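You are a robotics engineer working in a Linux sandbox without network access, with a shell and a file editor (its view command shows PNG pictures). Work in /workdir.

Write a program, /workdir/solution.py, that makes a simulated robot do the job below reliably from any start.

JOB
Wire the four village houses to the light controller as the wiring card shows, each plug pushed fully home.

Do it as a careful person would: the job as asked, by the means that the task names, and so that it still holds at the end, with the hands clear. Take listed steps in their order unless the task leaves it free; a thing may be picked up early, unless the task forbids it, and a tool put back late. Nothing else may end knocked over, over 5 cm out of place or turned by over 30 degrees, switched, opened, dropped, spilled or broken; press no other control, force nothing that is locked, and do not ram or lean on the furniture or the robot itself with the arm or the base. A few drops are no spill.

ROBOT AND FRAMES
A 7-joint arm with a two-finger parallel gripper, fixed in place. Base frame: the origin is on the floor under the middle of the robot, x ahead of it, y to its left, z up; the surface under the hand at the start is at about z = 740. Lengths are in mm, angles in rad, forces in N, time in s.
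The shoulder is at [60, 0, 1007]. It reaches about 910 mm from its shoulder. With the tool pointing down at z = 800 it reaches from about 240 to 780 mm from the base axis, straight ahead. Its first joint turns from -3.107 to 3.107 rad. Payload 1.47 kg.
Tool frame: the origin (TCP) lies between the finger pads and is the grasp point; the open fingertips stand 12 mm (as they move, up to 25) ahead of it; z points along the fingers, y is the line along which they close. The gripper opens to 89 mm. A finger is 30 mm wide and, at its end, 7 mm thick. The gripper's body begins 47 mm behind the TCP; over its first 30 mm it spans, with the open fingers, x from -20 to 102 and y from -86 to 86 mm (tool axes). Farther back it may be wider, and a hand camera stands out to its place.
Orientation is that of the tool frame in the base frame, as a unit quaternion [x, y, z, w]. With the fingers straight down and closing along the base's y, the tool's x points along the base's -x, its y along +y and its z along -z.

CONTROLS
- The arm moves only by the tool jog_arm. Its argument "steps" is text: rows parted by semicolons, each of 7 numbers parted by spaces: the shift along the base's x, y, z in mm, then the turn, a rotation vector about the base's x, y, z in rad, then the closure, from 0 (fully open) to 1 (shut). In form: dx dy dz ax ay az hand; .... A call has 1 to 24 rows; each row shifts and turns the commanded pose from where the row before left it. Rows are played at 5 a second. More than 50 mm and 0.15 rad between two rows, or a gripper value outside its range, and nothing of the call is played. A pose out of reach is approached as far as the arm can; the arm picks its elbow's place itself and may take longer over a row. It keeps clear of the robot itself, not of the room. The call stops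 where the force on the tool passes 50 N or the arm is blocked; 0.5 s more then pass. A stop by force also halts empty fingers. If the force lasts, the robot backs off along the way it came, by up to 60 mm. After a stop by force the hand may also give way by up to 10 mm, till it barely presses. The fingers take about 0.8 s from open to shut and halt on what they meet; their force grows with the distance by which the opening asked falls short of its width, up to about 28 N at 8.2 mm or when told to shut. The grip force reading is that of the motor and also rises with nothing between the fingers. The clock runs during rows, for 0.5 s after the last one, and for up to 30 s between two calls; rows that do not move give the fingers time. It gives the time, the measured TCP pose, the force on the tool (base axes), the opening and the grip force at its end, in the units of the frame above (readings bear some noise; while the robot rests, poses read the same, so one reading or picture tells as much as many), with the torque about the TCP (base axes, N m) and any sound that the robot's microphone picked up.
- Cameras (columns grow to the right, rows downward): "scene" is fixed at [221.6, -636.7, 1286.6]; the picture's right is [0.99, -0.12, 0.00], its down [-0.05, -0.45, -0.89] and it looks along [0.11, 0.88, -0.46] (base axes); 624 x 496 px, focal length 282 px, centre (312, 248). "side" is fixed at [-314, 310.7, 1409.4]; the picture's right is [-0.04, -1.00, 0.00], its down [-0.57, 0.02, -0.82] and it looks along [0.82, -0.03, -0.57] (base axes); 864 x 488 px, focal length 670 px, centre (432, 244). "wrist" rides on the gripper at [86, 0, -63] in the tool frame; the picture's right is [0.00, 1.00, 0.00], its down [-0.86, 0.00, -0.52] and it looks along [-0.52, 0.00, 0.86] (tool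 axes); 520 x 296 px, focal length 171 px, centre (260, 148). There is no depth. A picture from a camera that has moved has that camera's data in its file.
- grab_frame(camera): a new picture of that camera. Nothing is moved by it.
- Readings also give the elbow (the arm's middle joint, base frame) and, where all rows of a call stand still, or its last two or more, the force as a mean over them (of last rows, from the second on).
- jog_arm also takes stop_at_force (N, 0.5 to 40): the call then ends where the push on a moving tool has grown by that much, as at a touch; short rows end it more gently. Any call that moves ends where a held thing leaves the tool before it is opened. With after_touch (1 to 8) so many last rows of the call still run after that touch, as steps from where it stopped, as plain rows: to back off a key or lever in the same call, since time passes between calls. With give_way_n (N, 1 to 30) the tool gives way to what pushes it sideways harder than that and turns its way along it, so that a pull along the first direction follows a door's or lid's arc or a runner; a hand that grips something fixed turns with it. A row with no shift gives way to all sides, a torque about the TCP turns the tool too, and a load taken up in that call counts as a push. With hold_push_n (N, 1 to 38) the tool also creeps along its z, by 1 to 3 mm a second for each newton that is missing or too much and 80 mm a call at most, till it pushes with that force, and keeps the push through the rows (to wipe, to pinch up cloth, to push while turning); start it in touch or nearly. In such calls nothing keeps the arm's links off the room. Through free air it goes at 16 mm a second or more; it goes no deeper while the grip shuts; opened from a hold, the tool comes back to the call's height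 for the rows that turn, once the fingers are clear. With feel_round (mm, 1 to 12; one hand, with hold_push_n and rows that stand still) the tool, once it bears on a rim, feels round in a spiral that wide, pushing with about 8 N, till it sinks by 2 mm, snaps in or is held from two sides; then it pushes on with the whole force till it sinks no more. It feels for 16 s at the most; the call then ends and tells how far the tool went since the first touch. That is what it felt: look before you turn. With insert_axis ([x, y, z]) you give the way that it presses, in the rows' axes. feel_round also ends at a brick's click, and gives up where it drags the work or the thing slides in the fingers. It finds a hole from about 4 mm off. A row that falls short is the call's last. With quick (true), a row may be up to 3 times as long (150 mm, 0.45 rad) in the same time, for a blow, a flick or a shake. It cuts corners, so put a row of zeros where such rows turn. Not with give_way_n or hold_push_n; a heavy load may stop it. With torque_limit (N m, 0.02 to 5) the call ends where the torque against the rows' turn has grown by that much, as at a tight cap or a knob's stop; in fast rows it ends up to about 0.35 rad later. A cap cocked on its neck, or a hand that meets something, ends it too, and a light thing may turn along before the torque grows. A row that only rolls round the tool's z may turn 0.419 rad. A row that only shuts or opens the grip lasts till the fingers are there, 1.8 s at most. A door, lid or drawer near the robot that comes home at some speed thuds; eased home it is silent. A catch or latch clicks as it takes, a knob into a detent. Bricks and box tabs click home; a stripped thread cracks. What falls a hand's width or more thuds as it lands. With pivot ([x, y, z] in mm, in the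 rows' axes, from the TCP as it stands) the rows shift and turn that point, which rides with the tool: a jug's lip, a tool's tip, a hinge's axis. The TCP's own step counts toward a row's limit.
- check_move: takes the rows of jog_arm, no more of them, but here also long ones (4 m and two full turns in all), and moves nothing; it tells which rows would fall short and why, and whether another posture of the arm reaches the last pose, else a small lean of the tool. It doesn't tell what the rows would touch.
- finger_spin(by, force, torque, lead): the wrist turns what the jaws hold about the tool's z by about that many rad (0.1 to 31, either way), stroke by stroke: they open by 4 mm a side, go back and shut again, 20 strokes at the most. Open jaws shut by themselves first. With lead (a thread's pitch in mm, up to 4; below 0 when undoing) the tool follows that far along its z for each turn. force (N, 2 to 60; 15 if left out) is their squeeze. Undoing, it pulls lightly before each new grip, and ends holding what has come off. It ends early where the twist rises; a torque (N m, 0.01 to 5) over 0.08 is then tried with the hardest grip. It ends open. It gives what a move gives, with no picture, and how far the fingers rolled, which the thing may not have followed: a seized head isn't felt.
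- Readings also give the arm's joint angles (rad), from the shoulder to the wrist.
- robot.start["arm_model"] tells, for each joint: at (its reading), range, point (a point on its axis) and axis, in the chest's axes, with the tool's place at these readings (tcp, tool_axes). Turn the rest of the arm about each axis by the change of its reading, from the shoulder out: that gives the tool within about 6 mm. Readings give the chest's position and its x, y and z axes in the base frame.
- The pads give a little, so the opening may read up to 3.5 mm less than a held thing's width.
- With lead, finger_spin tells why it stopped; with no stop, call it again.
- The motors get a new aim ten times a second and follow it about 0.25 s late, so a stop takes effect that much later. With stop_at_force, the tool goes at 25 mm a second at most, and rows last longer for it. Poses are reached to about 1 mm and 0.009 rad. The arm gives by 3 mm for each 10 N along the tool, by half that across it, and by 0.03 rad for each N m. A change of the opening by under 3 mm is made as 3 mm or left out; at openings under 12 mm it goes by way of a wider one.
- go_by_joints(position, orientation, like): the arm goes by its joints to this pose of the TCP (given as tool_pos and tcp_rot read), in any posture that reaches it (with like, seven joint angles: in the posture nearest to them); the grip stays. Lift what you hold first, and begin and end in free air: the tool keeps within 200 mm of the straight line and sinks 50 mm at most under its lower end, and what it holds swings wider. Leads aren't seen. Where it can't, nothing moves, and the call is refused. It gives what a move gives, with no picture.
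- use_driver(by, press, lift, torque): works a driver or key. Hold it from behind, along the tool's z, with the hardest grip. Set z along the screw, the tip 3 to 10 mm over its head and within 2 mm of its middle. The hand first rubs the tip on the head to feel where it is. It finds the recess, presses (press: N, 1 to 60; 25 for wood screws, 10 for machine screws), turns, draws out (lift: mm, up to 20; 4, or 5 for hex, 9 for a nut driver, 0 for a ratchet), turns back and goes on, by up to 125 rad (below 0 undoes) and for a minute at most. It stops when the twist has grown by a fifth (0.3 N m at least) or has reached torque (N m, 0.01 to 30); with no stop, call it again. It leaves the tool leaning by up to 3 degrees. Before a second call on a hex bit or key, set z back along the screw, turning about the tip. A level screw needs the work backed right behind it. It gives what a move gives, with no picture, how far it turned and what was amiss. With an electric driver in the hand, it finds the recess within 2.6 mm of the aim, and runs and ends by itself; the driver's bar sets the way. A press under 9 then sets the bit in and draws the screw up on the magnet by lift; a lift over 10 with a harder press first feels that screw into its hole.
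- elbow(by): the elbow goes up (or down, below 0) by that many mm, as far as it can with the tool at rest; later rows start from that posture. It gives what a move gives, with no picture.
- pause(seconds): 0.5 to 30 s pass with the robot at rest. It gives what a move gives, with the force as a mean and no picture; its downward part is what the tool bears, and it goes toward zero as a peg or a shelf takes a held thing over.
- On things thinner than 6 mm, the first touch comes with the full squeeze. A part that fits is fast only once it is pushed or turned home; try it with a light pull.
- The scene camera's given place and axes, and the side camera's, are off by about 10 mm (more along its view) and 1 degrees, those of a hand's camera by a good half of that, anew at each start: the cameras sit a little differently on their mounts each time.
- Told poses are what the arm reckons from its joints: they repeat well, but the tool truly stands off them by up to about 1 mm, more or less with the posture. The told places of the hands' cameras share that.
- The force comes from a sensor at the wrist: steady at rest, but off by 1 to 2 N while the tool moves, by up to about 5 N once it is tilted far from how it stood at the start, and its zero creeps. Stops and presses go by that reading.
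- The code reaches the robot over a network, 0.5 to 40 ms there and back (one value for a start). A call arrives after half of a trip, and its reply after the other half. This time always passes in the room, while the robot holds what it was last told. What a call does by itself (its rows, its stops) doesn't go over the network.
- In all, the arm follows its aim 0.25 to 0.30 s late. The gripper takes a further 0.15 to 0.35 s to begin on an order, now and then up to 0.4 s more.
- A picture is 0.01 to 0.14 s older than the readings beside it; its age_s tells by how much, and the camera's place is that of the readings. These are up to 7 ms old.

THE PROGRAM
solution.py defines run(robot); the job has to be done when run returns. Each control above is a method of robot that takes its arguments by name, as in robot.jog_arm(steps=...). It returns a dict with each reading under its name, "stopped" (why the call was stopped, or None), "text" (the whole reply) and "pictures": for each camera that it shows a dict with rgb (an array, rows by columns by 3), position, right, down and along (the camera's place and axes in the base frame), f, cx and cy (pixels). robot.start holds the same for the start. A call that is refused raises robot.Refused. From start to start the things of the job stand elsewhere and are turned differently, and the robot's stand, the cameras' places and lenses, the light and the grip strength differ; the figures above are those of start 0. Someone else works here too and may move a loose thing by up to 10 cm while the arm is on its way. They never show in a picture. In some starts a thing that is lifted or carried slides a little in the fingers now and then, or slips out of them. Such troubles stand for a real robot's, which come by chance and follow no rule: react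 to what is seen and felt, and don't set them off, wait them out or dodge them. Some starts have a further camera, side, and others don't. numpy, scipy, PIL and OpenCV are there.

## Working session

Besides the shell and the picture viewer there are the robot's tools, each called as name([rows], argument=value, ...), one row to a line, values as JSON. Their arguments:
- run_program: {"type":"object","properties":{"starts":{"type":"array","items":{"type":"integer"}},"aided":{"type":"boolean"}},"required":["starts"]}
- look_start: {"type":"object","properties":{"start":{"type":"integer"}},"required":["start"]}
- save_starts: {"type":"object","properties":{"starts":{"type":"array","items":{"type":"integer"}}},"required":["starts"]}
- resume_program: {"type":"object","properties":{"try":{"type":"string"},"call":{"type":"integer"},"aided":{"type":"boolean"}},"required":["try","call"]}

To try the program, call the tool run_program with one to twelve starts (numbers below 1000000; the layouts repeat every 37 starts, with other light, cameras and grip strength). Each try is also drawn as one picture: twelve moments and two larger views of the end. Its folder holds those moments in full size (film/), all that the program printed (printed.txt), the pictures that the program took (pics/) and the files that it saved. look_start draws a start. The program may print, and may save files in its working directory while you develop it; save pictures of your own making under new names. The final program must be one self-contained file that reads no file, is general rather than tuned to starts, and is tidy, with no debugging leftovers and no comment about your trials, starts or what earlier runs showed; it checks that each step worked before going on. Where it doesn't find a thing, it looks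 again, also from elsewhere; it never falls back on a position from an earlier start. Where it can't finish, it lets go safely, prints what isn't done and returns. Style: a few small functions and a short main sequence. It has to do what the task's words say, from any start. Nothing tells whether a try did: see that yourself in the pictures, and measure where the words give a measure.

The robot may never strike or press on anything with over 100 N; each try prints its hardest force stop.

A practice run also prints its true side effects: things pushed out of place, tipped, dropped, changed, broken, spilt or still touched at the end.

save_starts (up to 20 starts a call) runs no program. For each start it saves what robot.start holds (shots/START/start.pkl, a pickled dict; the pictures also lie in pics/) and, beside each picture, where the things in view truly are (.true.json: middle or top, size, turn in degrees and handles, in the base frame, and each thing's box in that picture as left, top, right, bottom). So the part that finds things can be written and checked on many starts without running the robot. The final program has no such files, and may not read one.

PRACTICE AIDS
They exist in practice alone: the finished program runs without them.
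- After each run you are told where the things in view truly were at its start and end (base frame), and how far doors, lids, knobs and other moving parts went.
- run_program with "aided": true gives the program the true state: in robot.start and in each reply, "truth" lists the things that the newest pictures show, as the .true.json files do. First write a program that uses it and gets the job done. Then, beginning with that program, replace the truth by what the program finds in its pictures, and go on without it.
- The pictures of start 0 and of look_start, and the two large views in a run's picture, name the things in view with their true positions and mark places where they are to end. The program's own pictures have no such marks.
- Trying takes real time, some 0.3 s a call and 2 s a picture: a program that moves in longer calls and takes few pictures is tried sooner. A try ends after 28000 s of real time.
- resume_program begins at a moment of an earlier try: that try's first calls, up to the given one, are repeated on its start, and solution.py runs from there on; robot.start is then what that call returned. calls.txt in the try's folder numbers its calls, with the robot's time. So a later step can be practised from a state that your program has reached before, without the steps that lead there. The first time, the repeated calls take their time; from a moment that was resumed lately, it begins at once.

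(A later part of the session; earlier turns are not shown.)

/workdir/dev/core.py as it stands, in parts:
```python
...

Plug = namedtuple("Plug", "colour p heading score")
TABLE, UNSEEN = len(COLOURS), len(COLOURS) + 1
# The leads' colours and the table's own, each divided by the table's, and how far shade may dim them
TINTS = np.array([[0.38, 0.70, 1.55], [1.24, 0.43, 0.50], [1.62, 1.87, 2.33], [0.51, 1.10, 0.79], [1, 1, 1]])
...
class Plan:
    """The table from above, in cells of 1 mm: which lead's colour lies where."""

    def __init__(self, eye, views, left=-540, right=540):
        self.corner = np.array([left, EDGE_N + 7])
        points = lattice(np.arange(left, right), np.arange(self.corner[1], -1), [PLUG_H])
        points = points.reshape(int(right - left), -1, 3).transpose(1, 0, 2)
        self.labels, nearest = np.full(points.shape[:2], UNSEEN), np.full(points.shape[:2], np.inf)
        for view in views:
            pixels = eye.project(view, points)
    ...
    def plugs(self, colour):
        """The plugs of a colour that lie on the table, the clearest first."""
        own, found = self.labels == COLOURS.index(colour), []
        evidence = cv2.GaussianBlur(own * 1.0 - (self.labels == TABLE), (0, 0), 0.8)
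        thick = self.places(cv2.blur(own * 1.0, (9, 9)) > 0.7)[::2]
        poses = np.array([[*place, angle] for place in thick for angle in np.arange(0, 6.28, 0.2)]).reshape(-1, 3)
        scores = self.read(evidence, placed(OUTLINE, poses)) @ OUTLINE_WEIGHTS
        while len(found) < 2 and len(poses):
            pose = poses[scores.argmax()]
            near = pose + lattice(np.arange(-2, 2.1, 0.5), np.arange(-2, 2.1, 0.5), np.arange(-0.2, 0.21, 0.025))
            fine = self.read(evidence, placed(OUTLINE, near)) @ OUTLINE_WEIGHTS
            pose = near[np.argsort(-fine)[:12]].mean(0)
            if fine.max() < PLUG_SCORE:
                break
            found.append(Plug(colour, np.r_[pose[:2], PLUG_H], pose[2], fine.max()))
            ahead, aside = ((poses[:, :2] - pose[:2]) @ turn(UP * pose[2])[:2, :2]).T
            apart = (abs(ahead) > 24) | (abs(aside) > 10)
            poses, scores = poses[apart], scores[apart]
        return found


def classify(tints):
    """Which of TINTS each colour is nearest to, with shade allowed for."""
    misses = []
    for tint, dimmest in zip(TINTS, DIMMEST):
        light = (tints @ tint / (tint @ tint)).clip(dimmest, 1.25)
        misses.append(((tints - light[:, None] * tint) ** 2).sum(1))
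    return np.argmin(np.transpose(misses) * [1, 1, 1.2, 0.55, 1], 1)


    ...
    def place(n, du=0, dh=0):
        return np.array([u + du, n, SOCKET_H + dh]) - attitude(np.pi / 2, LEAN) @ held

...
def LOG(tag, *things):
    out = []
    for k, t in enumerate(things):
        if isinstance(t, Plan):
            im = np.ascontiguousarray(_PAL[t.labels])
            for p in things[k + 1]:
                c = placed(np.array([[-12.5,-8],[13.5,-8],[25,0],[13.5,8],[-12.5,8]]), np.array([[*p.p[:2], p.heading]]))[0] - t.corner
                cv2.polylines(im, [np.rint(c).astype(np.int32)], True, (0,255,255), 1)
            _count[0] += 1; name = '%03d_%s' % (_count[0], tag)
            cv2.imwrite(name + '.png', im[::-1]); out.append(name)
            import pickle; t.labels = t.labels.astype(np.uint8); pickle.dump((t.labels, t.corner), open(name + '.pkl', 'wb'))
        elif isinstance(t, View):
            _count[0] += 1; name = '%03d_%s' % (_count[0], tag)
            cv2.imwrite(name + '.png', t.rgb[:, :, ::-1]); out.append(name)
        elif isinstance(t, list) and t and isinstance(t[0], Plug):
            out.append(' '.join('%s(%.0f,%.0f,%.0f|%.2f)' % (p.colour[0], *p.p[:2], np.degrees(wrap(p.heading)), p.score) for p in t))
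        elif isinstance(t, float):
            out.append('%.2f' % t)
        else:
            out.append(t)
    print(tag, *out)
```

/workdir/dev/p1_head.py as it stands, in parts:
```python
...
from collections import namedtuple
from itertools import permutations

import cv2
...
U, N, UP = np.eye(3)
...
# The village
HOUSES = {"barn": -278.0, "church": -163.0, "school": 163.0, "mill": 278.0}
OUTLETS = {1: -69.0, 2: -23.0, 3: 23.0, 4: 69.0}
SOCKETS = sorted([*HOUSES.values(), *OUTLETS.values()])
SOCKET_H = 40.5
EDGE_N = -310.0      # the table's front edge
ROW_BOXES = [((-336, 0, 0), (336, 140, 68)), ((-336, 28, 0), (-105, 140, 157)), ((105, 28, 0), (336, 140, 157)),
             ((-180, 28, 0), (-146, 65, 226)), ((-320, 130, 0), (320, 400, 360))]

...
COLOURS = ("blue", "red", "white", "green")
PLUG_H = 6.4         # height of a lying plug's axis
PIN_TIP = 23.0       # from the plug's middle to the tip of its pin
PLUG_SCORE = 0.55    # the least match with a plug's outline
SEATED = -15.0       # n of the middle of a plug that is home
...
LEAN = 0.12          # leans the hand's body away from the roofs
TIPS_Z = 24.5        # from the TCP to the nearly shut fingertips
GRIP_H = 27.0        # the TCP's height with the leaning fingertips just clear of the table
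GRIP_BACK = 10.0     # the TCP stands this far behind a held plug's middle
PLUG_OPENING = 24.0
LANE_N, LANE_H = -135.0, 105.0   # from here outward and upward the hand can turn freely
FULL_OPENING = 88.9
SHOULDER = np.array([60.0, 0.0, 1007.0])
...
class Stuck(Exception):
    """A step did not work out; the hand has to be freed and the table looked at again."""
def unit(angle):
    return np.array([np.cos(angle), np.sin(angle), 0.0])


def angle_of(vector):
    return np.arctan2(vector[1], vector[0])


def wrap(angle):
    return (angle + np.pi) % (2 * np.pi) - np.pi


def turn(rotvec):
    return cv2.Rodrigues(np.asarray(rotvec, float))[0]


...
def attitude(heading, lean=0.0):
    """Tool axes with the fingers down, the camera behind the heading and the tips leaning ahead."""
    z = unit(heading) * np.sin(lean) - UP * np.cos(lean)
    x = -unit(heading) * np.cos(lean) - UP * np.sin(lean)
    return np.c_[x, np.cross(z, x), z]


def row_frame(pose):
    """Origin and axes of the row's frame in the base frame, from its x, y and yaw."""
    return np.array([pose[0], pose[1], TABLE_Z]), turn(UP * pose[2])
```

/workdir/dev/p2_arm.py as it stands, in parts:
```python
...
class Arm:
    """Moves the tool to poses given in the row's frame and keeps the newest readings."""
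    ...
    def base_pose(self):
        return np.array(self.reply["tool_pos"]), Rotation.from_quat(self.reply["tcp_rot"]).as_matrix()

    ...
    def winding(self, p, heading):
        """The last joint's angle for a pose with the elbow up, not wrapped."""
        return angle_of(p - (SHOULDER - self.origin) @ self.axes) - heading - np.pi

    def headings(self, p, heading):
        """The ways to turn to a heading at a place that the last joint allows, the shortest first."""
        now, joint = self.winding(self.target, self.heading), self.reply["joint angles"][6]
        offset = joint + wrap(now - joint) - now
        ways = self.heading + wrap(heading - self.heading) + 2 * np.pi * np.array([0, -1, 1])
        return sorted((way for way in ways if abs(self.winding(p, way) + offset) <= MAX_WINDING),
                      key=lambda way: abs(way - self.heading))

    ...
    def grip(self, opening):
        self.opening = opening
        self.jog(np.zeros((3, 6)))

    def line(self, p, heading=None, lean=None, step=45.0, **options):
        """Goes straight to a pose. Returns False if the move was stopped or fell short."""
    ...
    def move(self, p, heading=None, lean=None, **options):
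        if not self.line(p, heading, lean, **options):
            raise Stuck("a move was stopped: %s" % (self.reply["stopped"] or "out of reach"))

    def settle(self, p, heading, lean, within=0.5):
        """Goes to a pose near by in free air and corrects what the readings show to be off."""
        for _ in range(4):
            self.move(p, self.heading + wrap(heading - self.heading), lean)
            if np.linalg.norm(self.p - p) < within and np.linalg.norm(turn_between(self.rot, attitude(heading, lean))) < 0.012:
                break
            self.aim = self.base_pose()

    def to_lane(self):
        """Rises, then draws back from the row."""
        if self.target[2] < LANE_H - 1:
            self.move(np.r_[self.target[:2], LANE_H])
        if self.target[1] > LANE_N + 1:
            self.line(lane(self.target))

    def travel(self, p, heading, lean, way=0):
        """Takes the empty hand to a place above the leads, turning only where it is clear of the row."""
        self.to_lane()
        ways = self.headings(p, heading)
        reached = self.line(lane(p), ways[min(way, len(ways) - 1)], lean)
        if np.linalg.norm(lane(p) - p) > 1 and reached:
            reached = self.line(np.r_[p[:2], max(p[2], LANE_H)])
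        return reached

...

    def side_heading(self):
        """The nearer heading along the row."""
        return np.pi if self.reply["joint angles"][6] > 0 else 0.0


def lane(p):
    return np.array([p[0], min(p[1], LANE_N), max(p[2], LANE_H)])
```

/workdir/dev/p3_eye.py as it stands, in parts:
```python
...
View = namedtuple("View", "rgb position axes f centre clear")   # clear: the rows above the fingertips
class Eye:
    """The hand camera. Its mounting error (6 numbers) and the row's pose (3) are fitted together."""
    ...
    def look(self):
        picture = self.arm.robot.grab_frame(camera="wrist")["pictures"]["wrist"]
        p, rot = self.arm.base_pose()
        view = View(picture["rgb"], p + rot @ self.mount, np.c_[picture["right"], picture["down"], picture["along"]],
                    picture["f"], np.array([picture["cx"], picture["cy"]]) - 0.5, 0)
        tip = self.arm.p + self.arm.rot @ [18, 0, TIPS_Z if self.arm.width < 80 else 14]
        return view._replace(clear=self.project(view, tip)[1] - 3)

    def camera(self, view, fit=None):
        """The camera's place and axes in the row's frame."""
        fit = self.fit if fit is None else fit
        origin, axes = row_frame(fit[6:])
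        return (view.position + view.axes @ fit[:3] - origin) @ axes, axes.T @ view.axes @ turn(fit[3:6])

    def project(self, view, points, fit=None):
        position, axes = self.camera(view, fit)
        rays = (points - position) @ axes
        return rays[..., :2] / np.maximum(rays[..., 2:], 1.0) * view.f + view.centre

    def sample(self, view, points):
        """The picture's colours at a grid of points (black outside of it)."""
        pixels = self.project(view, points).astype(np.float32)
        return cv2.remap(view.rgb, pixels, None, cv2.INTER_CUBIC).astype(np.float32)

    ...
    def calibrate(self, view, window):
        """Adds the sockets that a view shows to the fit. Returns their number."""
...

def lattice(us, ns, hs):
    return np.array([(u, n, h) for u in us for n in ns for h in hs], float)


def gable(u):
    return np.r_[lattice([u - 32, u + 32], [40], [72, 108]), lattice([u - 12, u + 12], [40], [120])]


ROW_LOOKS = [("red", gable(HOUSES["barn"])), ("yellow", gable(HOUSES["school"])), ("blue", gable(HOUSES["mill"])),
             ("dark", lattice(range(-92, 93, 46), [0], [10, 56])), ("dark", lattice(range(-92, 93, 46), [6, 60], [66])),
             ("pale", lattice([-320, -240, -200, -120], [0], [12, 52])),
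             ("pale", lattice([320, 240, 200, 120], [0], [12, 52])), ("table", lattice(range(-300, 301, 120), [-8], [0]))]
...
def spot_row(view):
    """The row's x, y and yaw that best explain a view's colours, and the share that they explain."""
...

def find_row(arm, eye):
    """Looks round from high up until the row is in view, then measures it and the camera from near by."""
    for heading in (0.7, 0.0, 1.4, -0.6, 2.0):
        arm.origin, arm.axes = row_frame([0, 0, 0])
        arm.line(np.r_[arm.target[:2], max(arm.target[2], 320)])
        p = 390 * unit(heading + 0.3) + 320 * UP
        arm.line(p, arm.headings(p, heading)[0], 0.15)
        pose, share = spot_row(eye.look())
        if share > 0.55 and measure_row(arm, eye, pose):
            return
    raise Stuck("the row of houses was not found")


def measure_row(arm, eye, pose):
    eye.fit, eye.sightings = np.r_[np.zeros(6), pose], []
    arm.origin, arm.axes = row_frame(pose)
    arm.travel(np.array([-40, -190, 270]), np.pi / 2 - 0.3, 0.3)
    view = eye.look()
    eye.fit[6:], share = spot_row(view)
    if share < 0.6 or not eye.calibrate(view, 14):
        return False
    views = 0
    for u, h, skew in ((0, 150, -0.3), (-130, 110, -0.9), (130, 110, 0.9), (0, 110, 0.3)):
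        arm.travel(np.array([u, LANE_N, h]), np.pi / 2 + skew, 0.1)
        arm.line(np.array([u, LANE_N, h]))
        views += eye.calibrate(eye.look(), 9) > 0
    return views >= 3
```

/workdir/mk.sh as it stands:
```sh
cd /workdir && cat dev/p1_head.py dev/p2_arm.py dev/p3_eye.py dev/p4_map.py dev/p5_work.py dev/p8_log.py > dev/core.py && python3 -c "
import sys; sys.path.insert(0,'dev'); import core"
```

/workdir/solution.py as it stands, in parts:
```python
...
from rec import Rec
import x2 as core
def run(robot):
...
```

View /workdir/tmp/a.png

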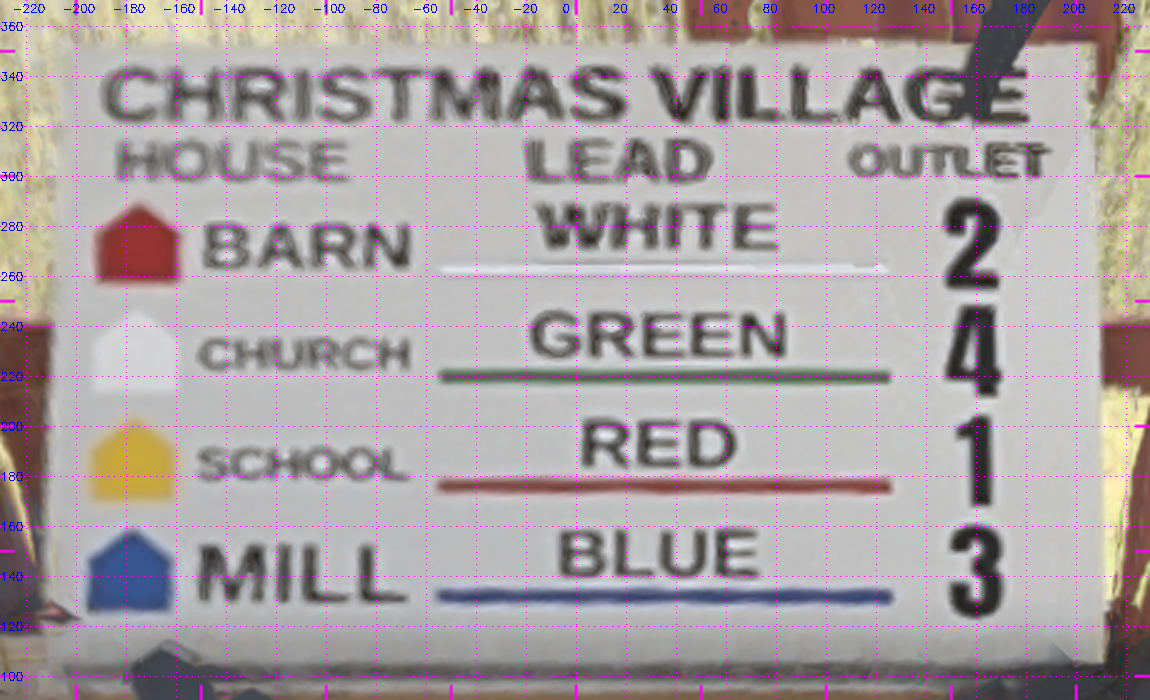

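```bash
cd /workdir && python3 - <<'E'
s=open('dev/p1_head.py').read()
s=s.replace("from itertools import permutations\n","")
s=s.replace('''HOUSES = {"barn": -278.0, "church": -163.0, "school": 163.0, "mill": 278.0}''','''HOUSES = {"red": -278.0, "white": -163.0, "yellow": 163.0, "blue": 278.0}   # barn, church, school, mill''')
s=s.replace('''ROW_BOXES = [((-336, 0, 0), (336, 140, 68)), ((-336, 28, 0), (-105, 140, 157)), ((105, 28, 0), (336, 140, 157)),
             ((-180, 28, 0), (-146, 65, 226)), ((-320, 130, 0), (320, 400, 360))]''','''ROW_BOXES = [((-336, 0, 0), (336, 140, 62)), ((-105, 0, 0), (105, 140, 67)), ((-336, 28, 0), (-105, 140, 155)),
             ((105, 28, 0), (336, 140, 155)), ((-180, 28, 0), (-146, 65, 226))]''')
s=s.replace("PIN_TIP = 23.0       # from the plug's middle to the tip of its pin\n","CABLE = 480.0\n")
s=s.replace("GRIP_BACK = 10.0 ","GRIP_BACK = 11.0 ").replace("PLUG_OPENING = 24.0\n","PLUG_OPENING = 22.0\nTUG = 7.0            # a carried lead that pulls this hard (N) has snagged\n")
s=s.replace('''def row_frame(pose):''','''def lattice(us, ns, hs):
    return np.array([(u, n, h) for u in us for n in ns for h in hs], float)


def placed(points, poses):
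    """Points (ahead, aside, up) as they lie for each of the poses (u, n, heading)."""
    cos, sin, (x, y, z) = np.cos(poses[:, 2:]), np.sin(poses[:, 2:]), points.T
    return np.stack(np.broadcast_arrays(poses[:, :1] + cos * x - sin * y, poses[:, 1:2] + sin * x + cos * y, z), -1)


def row_frame(pose):''')
open('dev/p1_head.py','w').write(s)

s=open('dev/p2_arm.py').read()
i=s.index("    def travel("); j=s.index("    def side_heading")
s=s[:i]+'''    def travel(self, p, heading, lean, later=None):
        """Takes the empty hand to a place above the leads, turning only where it is clear of the row.
        Of two ways round it takes the one that suits a later place and heading."""
        self.to_lane()
        ways = self.headings(p, heading)
        if later:
            ways.sort(key=lambda way: min(abs(way - end) for end in self.headings(*later)))
        return self.line(lane(p), ways[0], lean) and (np.allclose(lane(p), p) or self.line(p))

    def unwind(self):
        """Brings the elbow back up if it has drifted aside, so that no joint runs into its end."""
        drift = abs(self.reply["joint angles"][2])
        if drift > 1.3:
            self.travel(np.array([np.clip(self.target[0], -100, 100), -190, 280]), self.side_heading(), 0.0)
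            p, rot = self.aim
            like = [angle_of(p - SHOULDER), -0.2, 0, 2.1, 0, 1.2, wrap(self.winding(self.target, self.heading))]
            try:
                self.reply = self.robot.go_by_joints(position=p.tolist(), like=like,
                                                     orientation=Rotation.from_matrix(rot).as_quat().tolist())
            except self.robot.Refused:
                return
        elif drift > 0.3:
            self.reply = self.robot.elbow(by=300)
        self.aim = self.base_pose()

'''+s[j:]
open('dev/p2_arm.py','w').write(s)

s=open('dev/p3_eye.py').read()
i=s.index("def lattice("); j=s.index("def gable(")
s=s[:i]+'''def locate(eye, view, looks, poses):
    """The pose (u, n, yaw) of a thing at which its points best meet their masks, and the share that do."""
    looks = [(np.pad(mask, 1), points) for mask, points in looks]

    def score(poses):
        total = 0
        for mask, points in looks:
            pixels = (eye.project(view, placed(points, poses)) + 1.5).astype(int).clip(0, np.array(mask.shape[::-1]) - 1)
            total = total + mask[pixels[..., 1], pixels[..., 0]].mean(1)
        return total / len(looks)

    scores, dice = score(poses), np.random.default_rng(0)
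    for spread in (1.0, 0.5, 0.25):
        best = poses[np.argsort(-scores)[:60]]
        poses = (best[:, None] + dice.normal(size=(60, 60, 3)) * spread * np.array([10, 10, 0.04])).reshape(-1, 3)
        scores = score(poses)
    return poses[np.argsort(-scores)[:30]].mean(0), scores.max()


'''+s[j:]
i=s.index("ROW_LOOKS = "); j=s.index("def find_row(")
s=s[:i]+'''def spot_row(eye, view):
    """Sets the row's pose to what best explains a view's colours. Returns the share that it explains."""
    image = cv2.GaussianBlur(view.rgb.astype(np.float32), (0, 0), 0.8) + 1
    (r, g, b), value = image.transpose(2, 0, 1), image.max(2)
    tint = 1 - image.min(2) / value
    dark, pale = (value < 95) & (tint < 0.35), (value > 95) & (tint < 0.24)
    table = (tint > 0.24) & (tint < 0.52) & (r > g) & (g > b) & (g > 0.72 * r)
    looks = [((g < 0.5 * r) & (b < 0.5 * r), gable(HOUSES["red"])), (b > 1.4 * r, gable(HOUSES["blue"])),
             ((b < 0.35 * r) & (g > 0.58 * r), gable(HOUSES["yellow"])),
             (dark, lattice(range(-92, 93, 46), [0], [10, 56])), (dark, lattice(range(-92, 93, 46), [6, 60], [66])),
             (pale, lattice([-320, -240, -200, -120], [0], [12, 52])), (pale, lattice([320, 240, 200, 120], [0], [12, 52])),
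             (table, lattice(range(-300, 301, 120), [-8], [0]))]
    distance, azimuth, skew = lattice(np.arange(420, 880, 16), angle_of(view.axes[:, 2]) + np.arange(-1.1, 1.1, 0.025),
                                      np.arange(-0.8, 0.81, 0.07)).T
    eye.fit, eye.sightings = np.zeros(9), []
    eye.fit[6:], share = locate(eye, view, looks, np.c_[distance * np.cos(azimuth), distance * np.sin(azimuth),
                                                         azimuth + skew - np.pi / 2])
    return share


'''+s[j:]
i=s.index("def find_row(")
s=s[:i]+'''def find_row(arm, eye):
    """Looks round from high up until the row is in view, then measures it and the camera from near by."""
    for heading in (0.7, 0.0, 1.4, -0.6, 2.0):
        arm.origin, arm.axes = row_frame([0, 0, 0])
        arm.line(np.r_[arm.target[:2], max(arm.target[2], 320)])
        p = 390 * unit(heading + 0.3) + 320 * UP
        arm.line(p, arm.headings(p, heading)[0], 0.15)
        if spot_row(eye, eye.look()) > 0.55 and measure_row(arm, eye):
            return
    raise Stuck("the row of houses was not found")


def measure_row(arm, eye):
    arm.origin, arm.axes = row_frame(eye.fit[6:])
    arm.travel(np.array([-40, -190, 270]), np.pi / 2 - 0.3, 0.3)
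    view = eye.look()
    if spot_row(eye, view) < 0.6 or not eye.calibrate(view, 14):
        return False
    views = 0
    for u, h, skew in ((0, 150, -0.3), (-130, 110, -0.9), (130, 110, 0.9), (0, 110, 0.3)):
        arm.travel(np.array([u, LANE_N, h]), np.pi / 2 + skew, 0.1)
        arm.grip(FULL_OPENING)
        views += eye.calibrate(eye.look(), 9) > 0
    return views >= 3


# ---------------------------------------------------------------- the wiring card

CARD_LINES = np.array([272.5, 229.5, 186.0, 142.0])   # heights of its four lines
DIGITS = {1: [(-6, 9), (3, 15), (3, -15)],
          2: [(-7, 9), (-3, 15), (4, 15), (7, 9), (4, 1), (-7, -15), (8, -15)],
          3: [(-7, 10), (-2, 15), (6, 12), (5, 4), (0, 1), (8, -6), (6, -13), (-2, -15), (-7, -10)],
          4: [(5, -15), (5, 15), (1, 15), (-8, -7), (9, -7)]}


def on_card(xs, hs):
    """Points on the card's leaning face, in the card's own frame."""
    points = lattice(xs, [0], np.ravel(hs))
    return points + np.outer(0.47 * (points[:, 2] - 261), N)


def spot_card(eye, view):
    grey = cv2.GaussianBlur(view.rgb.min(2).astype(np.float32), (0, 0), 0.7) + 1
    ink = ((1 - grey / cv2.dilate(grey, np.ones((13, 13)))) / 0.5).clip(0, 1)
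    paper = (1 - ink) * (grey > 0.72 * view.rgb.max(2))
    lines = CARD_LINES[:, None]
    looks = [(ink, on_card([155, 163], lines + [-13, -4, 4, 13])), (ink, on_card(range(-48, 121, 24), lines - 9.5)),
             (ink, np.r_[on_card([-188, -166], lines - 6), on_card(range(-140, -70, 20), lines)]),
             (paper, on_card([-203, 137, 180, 200], lines + [-14, 0, 14])),
             (paper, np.r_[on_card([-45, -30, 100, 118], lines + [2, 14]), on_card([-130, -90], lines + [-20, 20])])]
    return locate(eye, view, looks, lattice(np.arange(-220, 221, 8), np.arange(190, 360, 14), np.arange(-0.25, 0.26, 0.06)))


def hue(tint):
    """The name of a printed colour, given as a share of the paper's."""
    r, g, b = tint
    strength = {"red": r - max(g, b), "green": g - max(r, b), "blue": b - max(r, g), "yellow": min(r, g) - b}
    return "white" if tint.mean() > 0.88 else max(strength, key=strength.get)


def digit(patch):
    def likeness(number):
        pattern = np.zeros((44, 32), np.float32)
        cv2.polylines(pattern, [np.array(DIGITS[number]) + (16, 22)], False, 1.0, 5)
        return cv2.matchTemplate(patch, -cv2.GaussianBlur(pattern, (0, 0), 2), cv2.TM_CCOEFF_NORMED).max()
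    return max(DIGITS, key=likeness)


def read_lines(eye, view):
    """Each line's house, lead colour and outlet."""
    pose, _ = spot_card(eye, view)

    def patch(xs, hs):
        return eye.sample(view, placed(on_card(xs, hs), pose[None]).reshape(len(xs), len(hs), 3).transpose(1, 0, 2))

    def colour(xs, hs):
        return np.median(patch(xs, hs).reshape(-1, 3), 0)

    return [(hue(colour(range(-187, -166, 4), h + np.arange(-10, 1, 2)) / colour(range(-145, -70, 5), [h + 20])),
             hue(colour(range(-45, 120, 5), h + np.arange(-11, -7.5)) / colour([-45, -35, 105, 115], [h + 4, h + 12])),
             digit(patch(range(138, 181), h + np.arange(-27, 28)).mean(2))) for h in CARD_LINES]


def read_card(arm, eye):
    """For each lead's colour, the places u of its two sockets."""
    for u, h, lean in ((0, 370, 0.85), (90, 420, 0.8), (-90, 420, 0.8), (0, 330, 0.95), (160, 370, 0.9)):
        arm.travel(np.array([u, LANE_N, h]), np.pi / 2 + 0.25, lean)
        view = eye.look()
        lines = read_lines(eye, view)
        LOG("card", view, lines)
        if [set(column) for column in zip(*lines)] == [set(HOUSES), set(COLOURS), set(OUTLETS)]:
            return {colour: sorted([HOUSES[house], OUTLETS[outlet]]) for house, colour, outlet in lines}
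    raise Stuck("the wiring card could not be read")
'''
open('dev/p3_eye.py','w').write(s)
E
cat > dev/p4_map.py <<'E'


# ---------------------------------------------------------------- finding the leads

Plug = namedtuple("Plug", "colour p heading score")
TABLE, UNSEEN = len(COLOURS), len(COLOURS) + 1
# The leads' colours and the table's own, each divided by the table's, and how far shade may dim them
TINTS = np.array([[0.38, 0.70, 1.55], [1.24, 0.43, 0.50], [1.62, 1.87, 2.33], [0.51, 1.10, 0.79], [1, 1, 1]])
DIMMEST = (0.5, 0.5, 0.66, 0.5, 0.2)


def classify(tints):
    """Which of TINTS each colour is nearest to, with shade allowed for."""
    misses = []
    for tint, dimmest in zip(TINTS, DIMMEST):
        light = (tints @ tint / (tint @ tint)).clip(dimmest, 1.25)
        misses.append(((tints - light[:, None] * tint) ** 2).sum(1))
    return np.argmin(np.transpose(misses) * [1, 1, 1.2, 0.55, 1], 1)


def plug_outline(slope):
    """Points on and round a plug seen at a slope along its axis, and weights: above 0 where its colour shows."""
    points = lattice(np.arange(-36, 37, 1.5), np.arange(-10.5, 11, 1.5), [0])
    x, y = points[:, 0], abs(points[:, 1])
    bulge = slope * np.sqrt((42 - y ** 2).clip(0))
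    half = np.select([x > 13.5 + bulge, x > -12.5 - bulge, x > -23], [-9, 6.5, 3.5], 2.0)
    weights = np.where(y < half, 1.0, -0.5 * (y > half + 1) * (y < half + 4.6))
    weights[(x > 14 + bulge) & (x < 20 + bulge) & (y > 2) & (y < 7)] = -1.0
    weights[(x > 27) & (y < 4)] = -0.7
    return points[weights != 0], weights[weights != 0] / abs(weights).sum()


class Plan:
    """The table from above, in cells of 1 mm: which lead's colour lies where."""

    def __init__(self, eye, views, left=-540, right=540):
        self.corner = np.array([left, EDGE_N + 6])
        u, n = np.meshgrid(np.arange(left, right), np.arange(self.corner[1], 0))
        points = np.stack([u, n, np.full(u.shape, PLUG_H)], -1)
        self.labels, nearest = np.full(u.shape, UNSEEN), np.full(u.shape, np.inf)
        for view in views:
            pixels = eye.project(view, points)
            seen = (pixels > 1).all(2) & (pixels < [2 * view.centre[0] - 1, view.clear]).all(2)
            distance = np.linalg.norm(points - eye.camera(view)[0], axis=2)
            better = seen & (distance < nearest)
            if better.any():
                rgb = eye.sample(view, points)
                self.labels[better] = classify(rgb[better] / np.median(rgb[seen], 0))
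                nearest[better] = distance[better]
        self.labels[[0, -1]] = self.labels[:, [0, -1]] = UNSEEN

    def read(self, image, places):
        cells = np.rint(places[..., 1::-1] - self.corner[::-1]).astype(int).clip(0, np.array(image.shape) - 1)
        return image[cells[..., 0], cells[..., 1]]

    def places(self, mask):
        return np.argwhere(mask)[:, ::-1] + self.corner

    def lead(self, colour):
        return self.labels == COLOURS.index(colour)

    def plugs(self, colour, slope=0.15):
        """The plugs of a colour that lie on the table, the clearest first."""
        own, (outline, weights), found = self.lead(colour) * 1.0, plug_outline(slope), []
        evidence = cv2.GaussianBlur(own - (self.labels == TABLE), (0, 0), 0.8)
        thick = [place for place in self.places(cv2.blur(own, (9, 9)) > 0.7)[::2] if place[1] < -5]
        poses = np.array([[*place, angle] for place in thick for angle in np.arange(0, 6.28, 0.2)]).reshape(-1, 3)
        scores = self.read(evidence, placed(outline, poses)) @ weights
        while len(found) < 2 and len(poses):
            near = poses[scores.argmax()] + lattice(*[np.arange(-2, 2.1, 0.5)] * 2, np.arange(-0.2, 0.21, 0.025))
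            fine = self.read(evidence, placed(outline, near)) @ weights
            if fine.max() < PLUG_SCORE:
                break
            pose = near[np.argsort(-fine)[:12]].mean(0)
            found.append(Plug(colour, np.r_[pose[:2], PLUG_H], pose[2], fine.max()))
            ahead, aside = ((poses[:, :2] - pose[:2]) @ turn(UP * pose[2])[:2, :2]).T
            apart = (abs(ahead) > 24) | (abs(aside) > 10)
            poses, scores = poses[apart], scores[apart]
        return found

    def crowding(self, poses, length, near):
        """For each pose, the share of the strips under the two fingers that leads take up."""
        strips = lattice(np.arange(-length / 2, length / 2, 2), np.r_[-near:-21:-2, near:21:2], [0])
        return self.read(self.labels < TABLE, placed(strips, poses)).mean(1)

    def along(self, colour, start):
        """Each cell's distance from a place, measured along a lead and under what crosses it."""
        own = self.lead(colour).astype(np.uint8)
        track = cv2.dilate(own, np.ones((9, 9))) | cv2.dilate(own, np.ones((25, 25))) & (self.labels < TABLE)
        reached, distance = np.zeros_like(own), np.full(own.shape, CABLE)
        cv2.circle(reached, np.rint(start[:2] - self.corner).astype(int).tolist(), 6, 1, -1)
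        for step in range(0, int(CABLE), 2):
            distance[(reached > 0) & (distance > step)] = step
            reached |= cv2.dilate(reached, cv2.getStructuringElement(cv2.MORPH_ELLIPSE, (5, 5))) & track
        return distance


def photograph(arm, eye, us, n, h):
    """Views from camera places along the row, beginning at the nearer end."""
    heading, views = arm.side_heading(), []
    for u in sorted(us, reverse=bool(arm.p[0] > 0)):
        arm.travel(np.array([u, n, h]) - attitude(heading, -0.3) @ eye.mount, heading, -0.3)
        views.append(eye.look())
        arm.unwind()
    return views


def survey(arm, eye):
    arm.opening = FULL_OPENING
    return Plan(eye, photograph(arm, eye, (-300, -100, 100, 300), -150, 280))
E
cat > dev/p5_work.py <<'E'


# ---------------------------------------------------------------- room for the hand

def hand_hull():
    """Points on the slightly open hand, in the tool's axes."""
    def block(xs, ys, zs):
        return lattice(*(np.linspace(a, b, int(abs(b - a) / 12) + 2) for a, b in (xs, ys, zs)))

    gap = PLUG_OPENING / 2
    links = [block((-10, 10), (0, gap + 25.5 + 0.7 * (back - 27)), (-back, -back)) for back in range(18, 50, 2)]
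    half = np.concatenate(links + [
        block((-16, 16), (gap, gap + 7), (TIPS_Z, 14)), block((-16, 16), (gap, gap + 13), (14, -15)),
        block((-22, 22), (0, 52), (-47, -47)), block((-30, 30), (0, 52), (-90, -90)),
        block((-37, 37), (0, 45), (-150, -200)), block((-58, -30), (0, 25), (-85, -85)),
        block((22, 116), (0, 45), (-62, -62))])
    return np.unique(np.r_[half, half * [1, -1, 1]], axis=0)


HAND = hand_hull()


def hand_fits(p, heading, home):
    """Whether the hand can come down to p without touching the row or the plugs in its sockets."""
    points = p + HAND @ attitude(heading, LEAN).T
    boxes = ROW_BOXES + [((u - 7, -45, 0), (u + 7, 0, 48)) for u in home]
    return not any(((points > np.subtract(low, 2.5)) & (points < np.add(high, 2.5))).all(1).any() for low, high in boxes)


def grip_place(plug):
    return np.r_[(plug.p - GRIP_BACK * unit(plug.heading))[:2], GRIP_H]


def can_take(plan, plug, home):
    tips = (plug.p - (GRIP_BACK - 3) * unit(plug.heading))[:2]
    return (plug.p[1] > EDGE_N + 12 and plan.crowding(np.array([[*tips, plug.heading]]), 36, 10)[0] < 0.02
            and hand_fits(grip_place(plug), plug.heading, home))


# ---------------------------------------------------------------- handling a plug

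def lower(arm, p, heading, depth=0.0):
    """Brings the open fingers down astride something, feeling for what may lie under them."""
    arm.settle(p + 14 * UP, heading, LEAN)
    arm.line(arm.target - (14 + depth) * UP, step=2.5, stop_at_force=4)
    if arm.p[2] > p[2] + 2:
        raise Stuck("something lies under the fingers")


def take(arm, eye, plug, u, home):
    """Looks at a plug again from near by and grips it. Returns its middle in the tool's axes."""
    arm.opening = PLUG_OPENING
    if not arm.travel(np.r_[grip_place(plug)[:2], LANE_H], plug.heading, LEAN, later=(u * U - 30 * N, np.pi / 2)):
        raise Stuck("the plug is out of reach")
    arm.grip(PLUG_OPENING)
    view = eye.look()
    plan = Plan(eye, [view], int(plug.p[0]) - 80, int(plug.p[0]) + 80)
    near = [other for other in plan.plugs(plug.colour, slope=0.7) if np.linalg.norm(other.p - plug.p) < 9]
    LOG("close", plan, near)
    if not near or not can_take(plan, near[0], home):
        raise Stuck("the plug has moved or is not free")
    plug = near[0]
    lower(arm, grip_place(plug), plug.heading)
    arm.grip(0)
    LOG("gripped", arm.width, arm.p - grip_place(plug), arm.force, arm.reply["grasp_force"])
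    if not 11.5 < arm.width < 14.5:
        raise Stuck("the fingers did not close on the plug alone")
    return (plug.p - arm.p) @ arm.rot


def carry(arm, u):
    """Takes the held plug to the lane in front of a socket, stopping if its lead snags."""
    arm.move(np.r_[arm.target[:2], LANE_H], stop_at_force=TUG)
    if arm.target[1] > LANE_N:
        arm.move(lane(arm.target), stop_at_force=TUG)
    way = arm.headings(u * U - 30 * N, np.pi / 2)[0]
    LOG("turn by", way - arm.heading)
    arm.move([u, LANE_N, LANE_H], way, stop_at_force=TUG)


def push(arm, held):
    """Pushes the held plug ahead in steps, giving way to the sides. Returns "home", "missed" or "stiff"."""
    rest, shift, snapped, depths, forces = arm.force, 8 * N, False, [], []
    outcome = None
    while outcome is None:
        arm.move(arm.target + shift, step=4)
        force = arm.force - rest
        depths.append((arm.p + arm.rot @ held)[1])
        forces.append(-force[1])
        shift = 3 * N + (0.3 * force * [1, 0, 1]).clip(-1.5, 1.5)
        gain = depths[-1] - depths[np.argmax(np.array(forces) > 2.5)]
        LOG("  push", depths[-1], force, "SNAP" * ("snap" in arm.reply["text"]))
        if snapped and (depths[-1] - depths[-2] < 0.6 and forces[-1] > 14 or depths[-1] > SEATED + 5):
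            outcome = "home"
        snapped = snapped or "snap" in arm.reply["text"]
        if not snapped and forces[-1] > 16 and gain < 1.2:
            outcome = "missed"
        elif not snapped and (forces[-1] > 34 or depths[-1] > SEATED + 5):
            outcome = "stiff"
    arm.move(arm.target - max(forces[-1], 0) / 2.2 * N, step=6)
    return outcome


def insert(arm, eye, u, held):
    """Feels for the socket with the pin, pushes the plug home and lets go of it."""
    front = np.array([u, -30, SOCKET_H]) - attitude(np.pi / 2, LEAN) @ held
    arm.move(front - 25 * N + 8 * UP, stop_at_force=TUG)
    LOG("inhand", eye.look(), arm.width, arm.reply["joint angles"])
    for aside, up in ((0, 0), (0, 3), (0, -3), (0, 6), (3, 1), (-3, 1)):
        arm.settle(front + aside * U + up * UP, np.pi / 2, LEAN)
        outcome = push(arm, held)
        LOG("outcome", outcome, aside, up)
        if outcome == "home":
            arm.grip(PLUG_OPENING)
            arm.move(arm.target - 6 * N + 20 * UP)
            return
        arm.line(np.r_[arm.target[0], front[1], arm.target[2]], step=6)
        if outcome == "stiff":
            break
    raise Stuck("the plug did not go into its socket")


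def let_go(arm):
    """Lays down whatever is held, clear of the row, and lifts the open hand."""
    if arm.opening == 0 and arm.width > 2 and arm.p[2] > GRIP_H + 10:
        if arm.target[1] > LANE_N:
            arm.line([arm.target[0], LANE_N, arm.target[2]], stop_at_force=TUG)
        arm.line(np.r_[arm.target[:2], GRIP_H + 4], step=4, stop_at_force=4)
    arm.grip(PLUG_OPENING)
    arm.line(np.r_[arm.target[:2], max(arm.target[2], LANE_H)])


# ---------------------------------------------------------------- pulling a plug into the open

def loose_end(plan, colour, dice):
    """Where a lead whose plug is not seen most likely ends: where it leaves the view, else at a thick spot."""
    own = plan.lead(colour) & (cv2.blur(plan.lead(colour) * 1.0, (5, 5)) > 0.4)
    margin = cv2.distanceTransform((plan.labels != UNSEEN).astype(np.uint8), cv2.DIST_L2, 3)
    places = plan.places(own)
    if not len(places):
        raise Stuck(f"the {colour} lead is not in view")
    leaving = places[(plan.read(margin, places) < 5) & (places[:, 1] < -20)]
    if len(leaving):
        return np.r_[dice.choice(leaving), PLUG_H]
    thickness = plan.read(cv2.blur(own * 1.0, (15, 15)), places) * (places[:, 1] < -20)
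    return np.r_[places[np.argmax(thickness * dice.uniform(0.6, 1, len(places)))], PLUG_H]


def cable_hold(plan, colour, distance, home, skip):
    """The pose (u, n, heading) nearest to a lead's end, from skip on, where the fingers can take its cable alone."""
    own = plan.lead(colour)
    places = plan.places(own & (distance > skip))[::5]
    poses = np.array([[*place, angle] for place in places for angle in np.arange(0, 6.28, np.pi / 16)]).reshape(-1, 3)
    straight = plan.read(own, placed(lattice(np.arange(-14, 15, 2), [0], [0]), poses)).mean(1) > 0.8
    poses = poses[straight & (poses[:, 1] > EDGE_N + 20)]
    poses = poses[plan.crowding(poses, 38, 6) < 0.01]
    for pose in poses[np.argsort(plan.read(distance, poses), kind="stable")]:
        if hand_fits(np.r_[pose[:2], GRIP_H] - 3 * unit(pose[2]), pose[2], home):
            return pose
    raise Stuck(f"the {colour} cable is nowhere free")


def open_place(plan, distance, hold, end, tether):
    """Where to pull a cable from its hold so that its end, carried or trailing, comes to lie in the open."""
    length, link = plan.read(distance, hold), np.linalg.norm(hold[:2] - end[:2])
    taken = (plan.labels == UNSEEN) | (plan.labels < TABLE) & (distance > length + 100)
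    room = cv2.distanceTransform((~taken).astype(np.uint8), cv2.DIST_L2, 3)
    goals = lattice(np.arange(-380, 381, 20), np.arange(EDGE_N + 40, LANE_N + 1, 15), [0])[:, :2]
    carried, trailing = goals + end[:2] - hold[:2], np.tile(end[:2], (len(goals), 1))
    for share in np.linspace(0, 1, 30):
        hand = hold[:2] + share * (goals - hold[:2])
        trailing = hand + (trailing - hand) * link / np.linalg.norm(trailing - hand, axis=1, keepdims=True)
    worth = -0.04 * np.linalg.norm(goals - hold[:2], axis=1) - 100 * (np.linalg.norm(trailing - end[:2], axis=1) < 35)
    for ends in (carried, trailing):
        worth += plan.read(room, ends).clip(0, 45) - 0.5 * (abs(ends[:, 1] + 165) - 75).clip(0)
    for u in tether:
        worth -= 3 * (np.linalg.norm(goals - [u, -40], axis=1) - (CABLE - 50 - length)).clip(0)
    return goals[worth.argmax()]


def pull_free(arm, plan, colour, plug, home, dice):
    """Takes a lead by its cable and draws a plug that the fingers cannot get at into the open."""
    end = plug.p if plug else loose_end(plan, colour, dice)
    distance = plan.along(colour, end - 20 * unit(plug.heading) if plug else end)
    hold = cable_hold(plan, colour, distance, home, dice.uniform(20, 50))
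    goal = open_place(plan, distance, hold, end, [u for u in home if home[u] == colour])
    p = np.r_[hold[:2], GRIP_H] - 3 * unit(hold[2])
    LOG("PULL", colour, end, hold, plan.read(distance, hold), goal)
    arm.opening = PLUG_OPENING
    if not arm.travel(np.r_[p[:2], LANE_H], hold[2], LEAN):
        raise Stuck("the cable is out of reach")
    lower(arm, p, hold[2], depth=3)
    arm.grip(0)
    LOG("cable", arm.width, arm.p, arm.force)
    if arm.width < 1.5:
        raise Stuck("the fingers missed the cable")
    arm.move(np.r_[p[:2], 80], stop_at_force=TUG)
    arm.move(np.r_[goal, 80], stop_at_force=TUG)
    let_go(arm)


# ---------------------------------------------------------------- the job

def choose(plan, wiring, home, setbacks):
    """The lead to work on next, its loose plugs in view, and the one of them to take, if the fingers can."""
    options = []
    for colour, sockets in wiring.items():
        loose = sum(u not in home for u in sockets)
        if loose:
            plugs = sorted(plan.plugs(colour)[:loose], key=lambda plug: -plug.p[1])
            ready = [plug for plug in plugs if can_take(plan, plug, home)]
            rank = (-(setbacks[colour] // 4), loose == 1, len(ready) > 0, plugs[0].p[1] if plugs else -np.inf)
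            options.append((rank, colour, plugs, ready[0] if ready else None))
    return max(options, key=lambda option: option[0])[1:]


def socket_for(plug, plugs, sockets):
    """The free socket for a plug: the one on its side of the lead, so that the lead does not cross itself."""
    for other in plugs:
        if other is not plug and len(sockets) == 2:
            return sockets[int(np.cross(unit(plug.heading), other.p - plug.p)[2] > 0)]
    return min(sockets, key=lambda u: abs(u - plug.p[0]))


def wire(arm, eye, wiring, home):
    setbacks, dice = dict.fromkeys(COLOURS, 0), np.random.default_rng(0)
    while len(home) < len(SOCKETS) and sum(setbacks.values()) < 12:
        plan = survey(arm, eye)
        colour, plugs, plug = choose(plan, wiring, home, setbacks)
        LOG("plan", plan, [p for c in COLOURS for p in plan.plugs(c)], arm.reply["t"])
        try:
            if plug:
                u = socket_for(plug, plugs, [u for u in wiring[colour] if u not in home])
                LOG("GO", colour, plug.p, u)
                held = take(arm, eye, plug, u, home)
                carry(arm, u)
                insert(arm, eye, u, held)
                home[u] = colour
            else:
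                pull_free(arm, plan, colour, plugs[-1] if plugs else None, home, dice)
                setbacks[colour] += 1
        except Stuck as why:
            print(f"{colour} lead: {why}")
            setbacks[colour] += 1
            let_go(arm)
        arm.to_lane()


def run(robot):
    arm = Arm(robot)
    eye, home = Eye(arm), {}
    find_row(arm, eye)
    wiring = read_card(arm, eye)
    wire(arm, eye, wiring, home)
    views = photograph(arm, eye, (-250, -30, 190), -75, 200)
    import pickle; pickle.dump((eye.fit, [tuple(v) for v in views], home), open('final.pkl', 'wb'))
    LOG("plan", survey(arm, eye), [])
    LOG("home", home)
E
python3 - <<'E'
s=open('/workdir/dev/p8_log.py').read()
s=s.replace("np.array([[-12.5,-8],[13.5,-8],[25,0],[13.5,8],[-12.5,8]]), np.array([[*p.p[:2], p.heading]]))[0] - t.corner","np.array([[-12.5,-8,0],[13.5,-8,0],[25,0,0],[13.5,8,0],[-12.5,8,0]]), np.array([[*p.p[:2], p.heading]]))[0,:,:2] - t.corner")
open('/workdir/dev/p8_log.py','w').write(s)
E
sed -i 's/^import x2 as core/import core/' solution.py; sh mk.sh
cat > tmp/c2.py <<'E'
import sys,pickle,glob,time; sys.path.insert(0,'/workdir/dev'); sys.path.insert(0,'/workdir/tmp')
from core import *
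for f in sorted(glob.glob('runs/01[12]*/data.pkl')):
    d=pickle.load(open(f,'rb'))
    eye=Eye.__new__(Eye); eye.fit=d['fit']; o,A=row_frame(eye.fit[6:])
    t=[t for TT in d['truth'] for t in TT if t['name']=='wiring card'][-1]; c=(np.array(t['centre'])-o)@A; yaw=np.radians(t['yaw'])-eye.fit[8]
    v=View(*d['card'],0); t0=time.time(); pose,sc=spot_card(eye,v)
    print(f[14:-9],(pose-[c[0],c[1],yaw])*[1,1,57],'%.2f %.1fs'%(sc,time.time()-t0),' '.join('%s-%s-%d'%l for l in read_lines(eye,v)))
E
python3 tmp/c2.py
```

```text
39 [ 2.  -1.9  2.1] 0.79 0.2s red-white-2 white-green-4 yellow-red-1 blue-blue-3
42 [ 1.7 -2.   0. ] 0.77 0.2s red-white-2 white-green-4 yellow-red-1 blue-blue-3
48 [ 3.  -0.7  0.8] 0.82 0.2s red-white-2 white-green-4 yellow-red-1 blue-blue-3
45 [ 0.7 -1.1  0.8] 0.77 0.2s red-white-2 white-green-4 yellow-red-1 blue-blue-3
52 [ 0.6 -2.9 -1.3] 0.78 0.2s red-white-4 white-green-1 yellow-red-1 blue-blue-3
57 [ 1.3 -5.8 -0.4] 0.80 0.2s blue-white-2 white-green-4 yellow-red-1 blue-blue-3
60 [ 1.2 -4.   1.8] 0.81 0.2s red-white-2 white-green-4 yellow-red-1 blue-blue-3
62 [3.6 2.3 0. ] 0.81 0.2s red-white-4 white-green-4 yellow-red-1 blue-blue-3
63 [ 2.8 -5.7  3. ] 0.83 0.2s red-white-2 white-green-4 yellow-red-1 blue-blue-3
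67 [ 2.8 -3.1 -0.4] 0.75 0.2s red-white-3 white-green-4 yellow-red-1 blue-blue-3
72 [-0.1 -5.9 -1.1] 0.78 0.2s red-white-2 white-green-4 yellow-red-1 blue-blue-3
```

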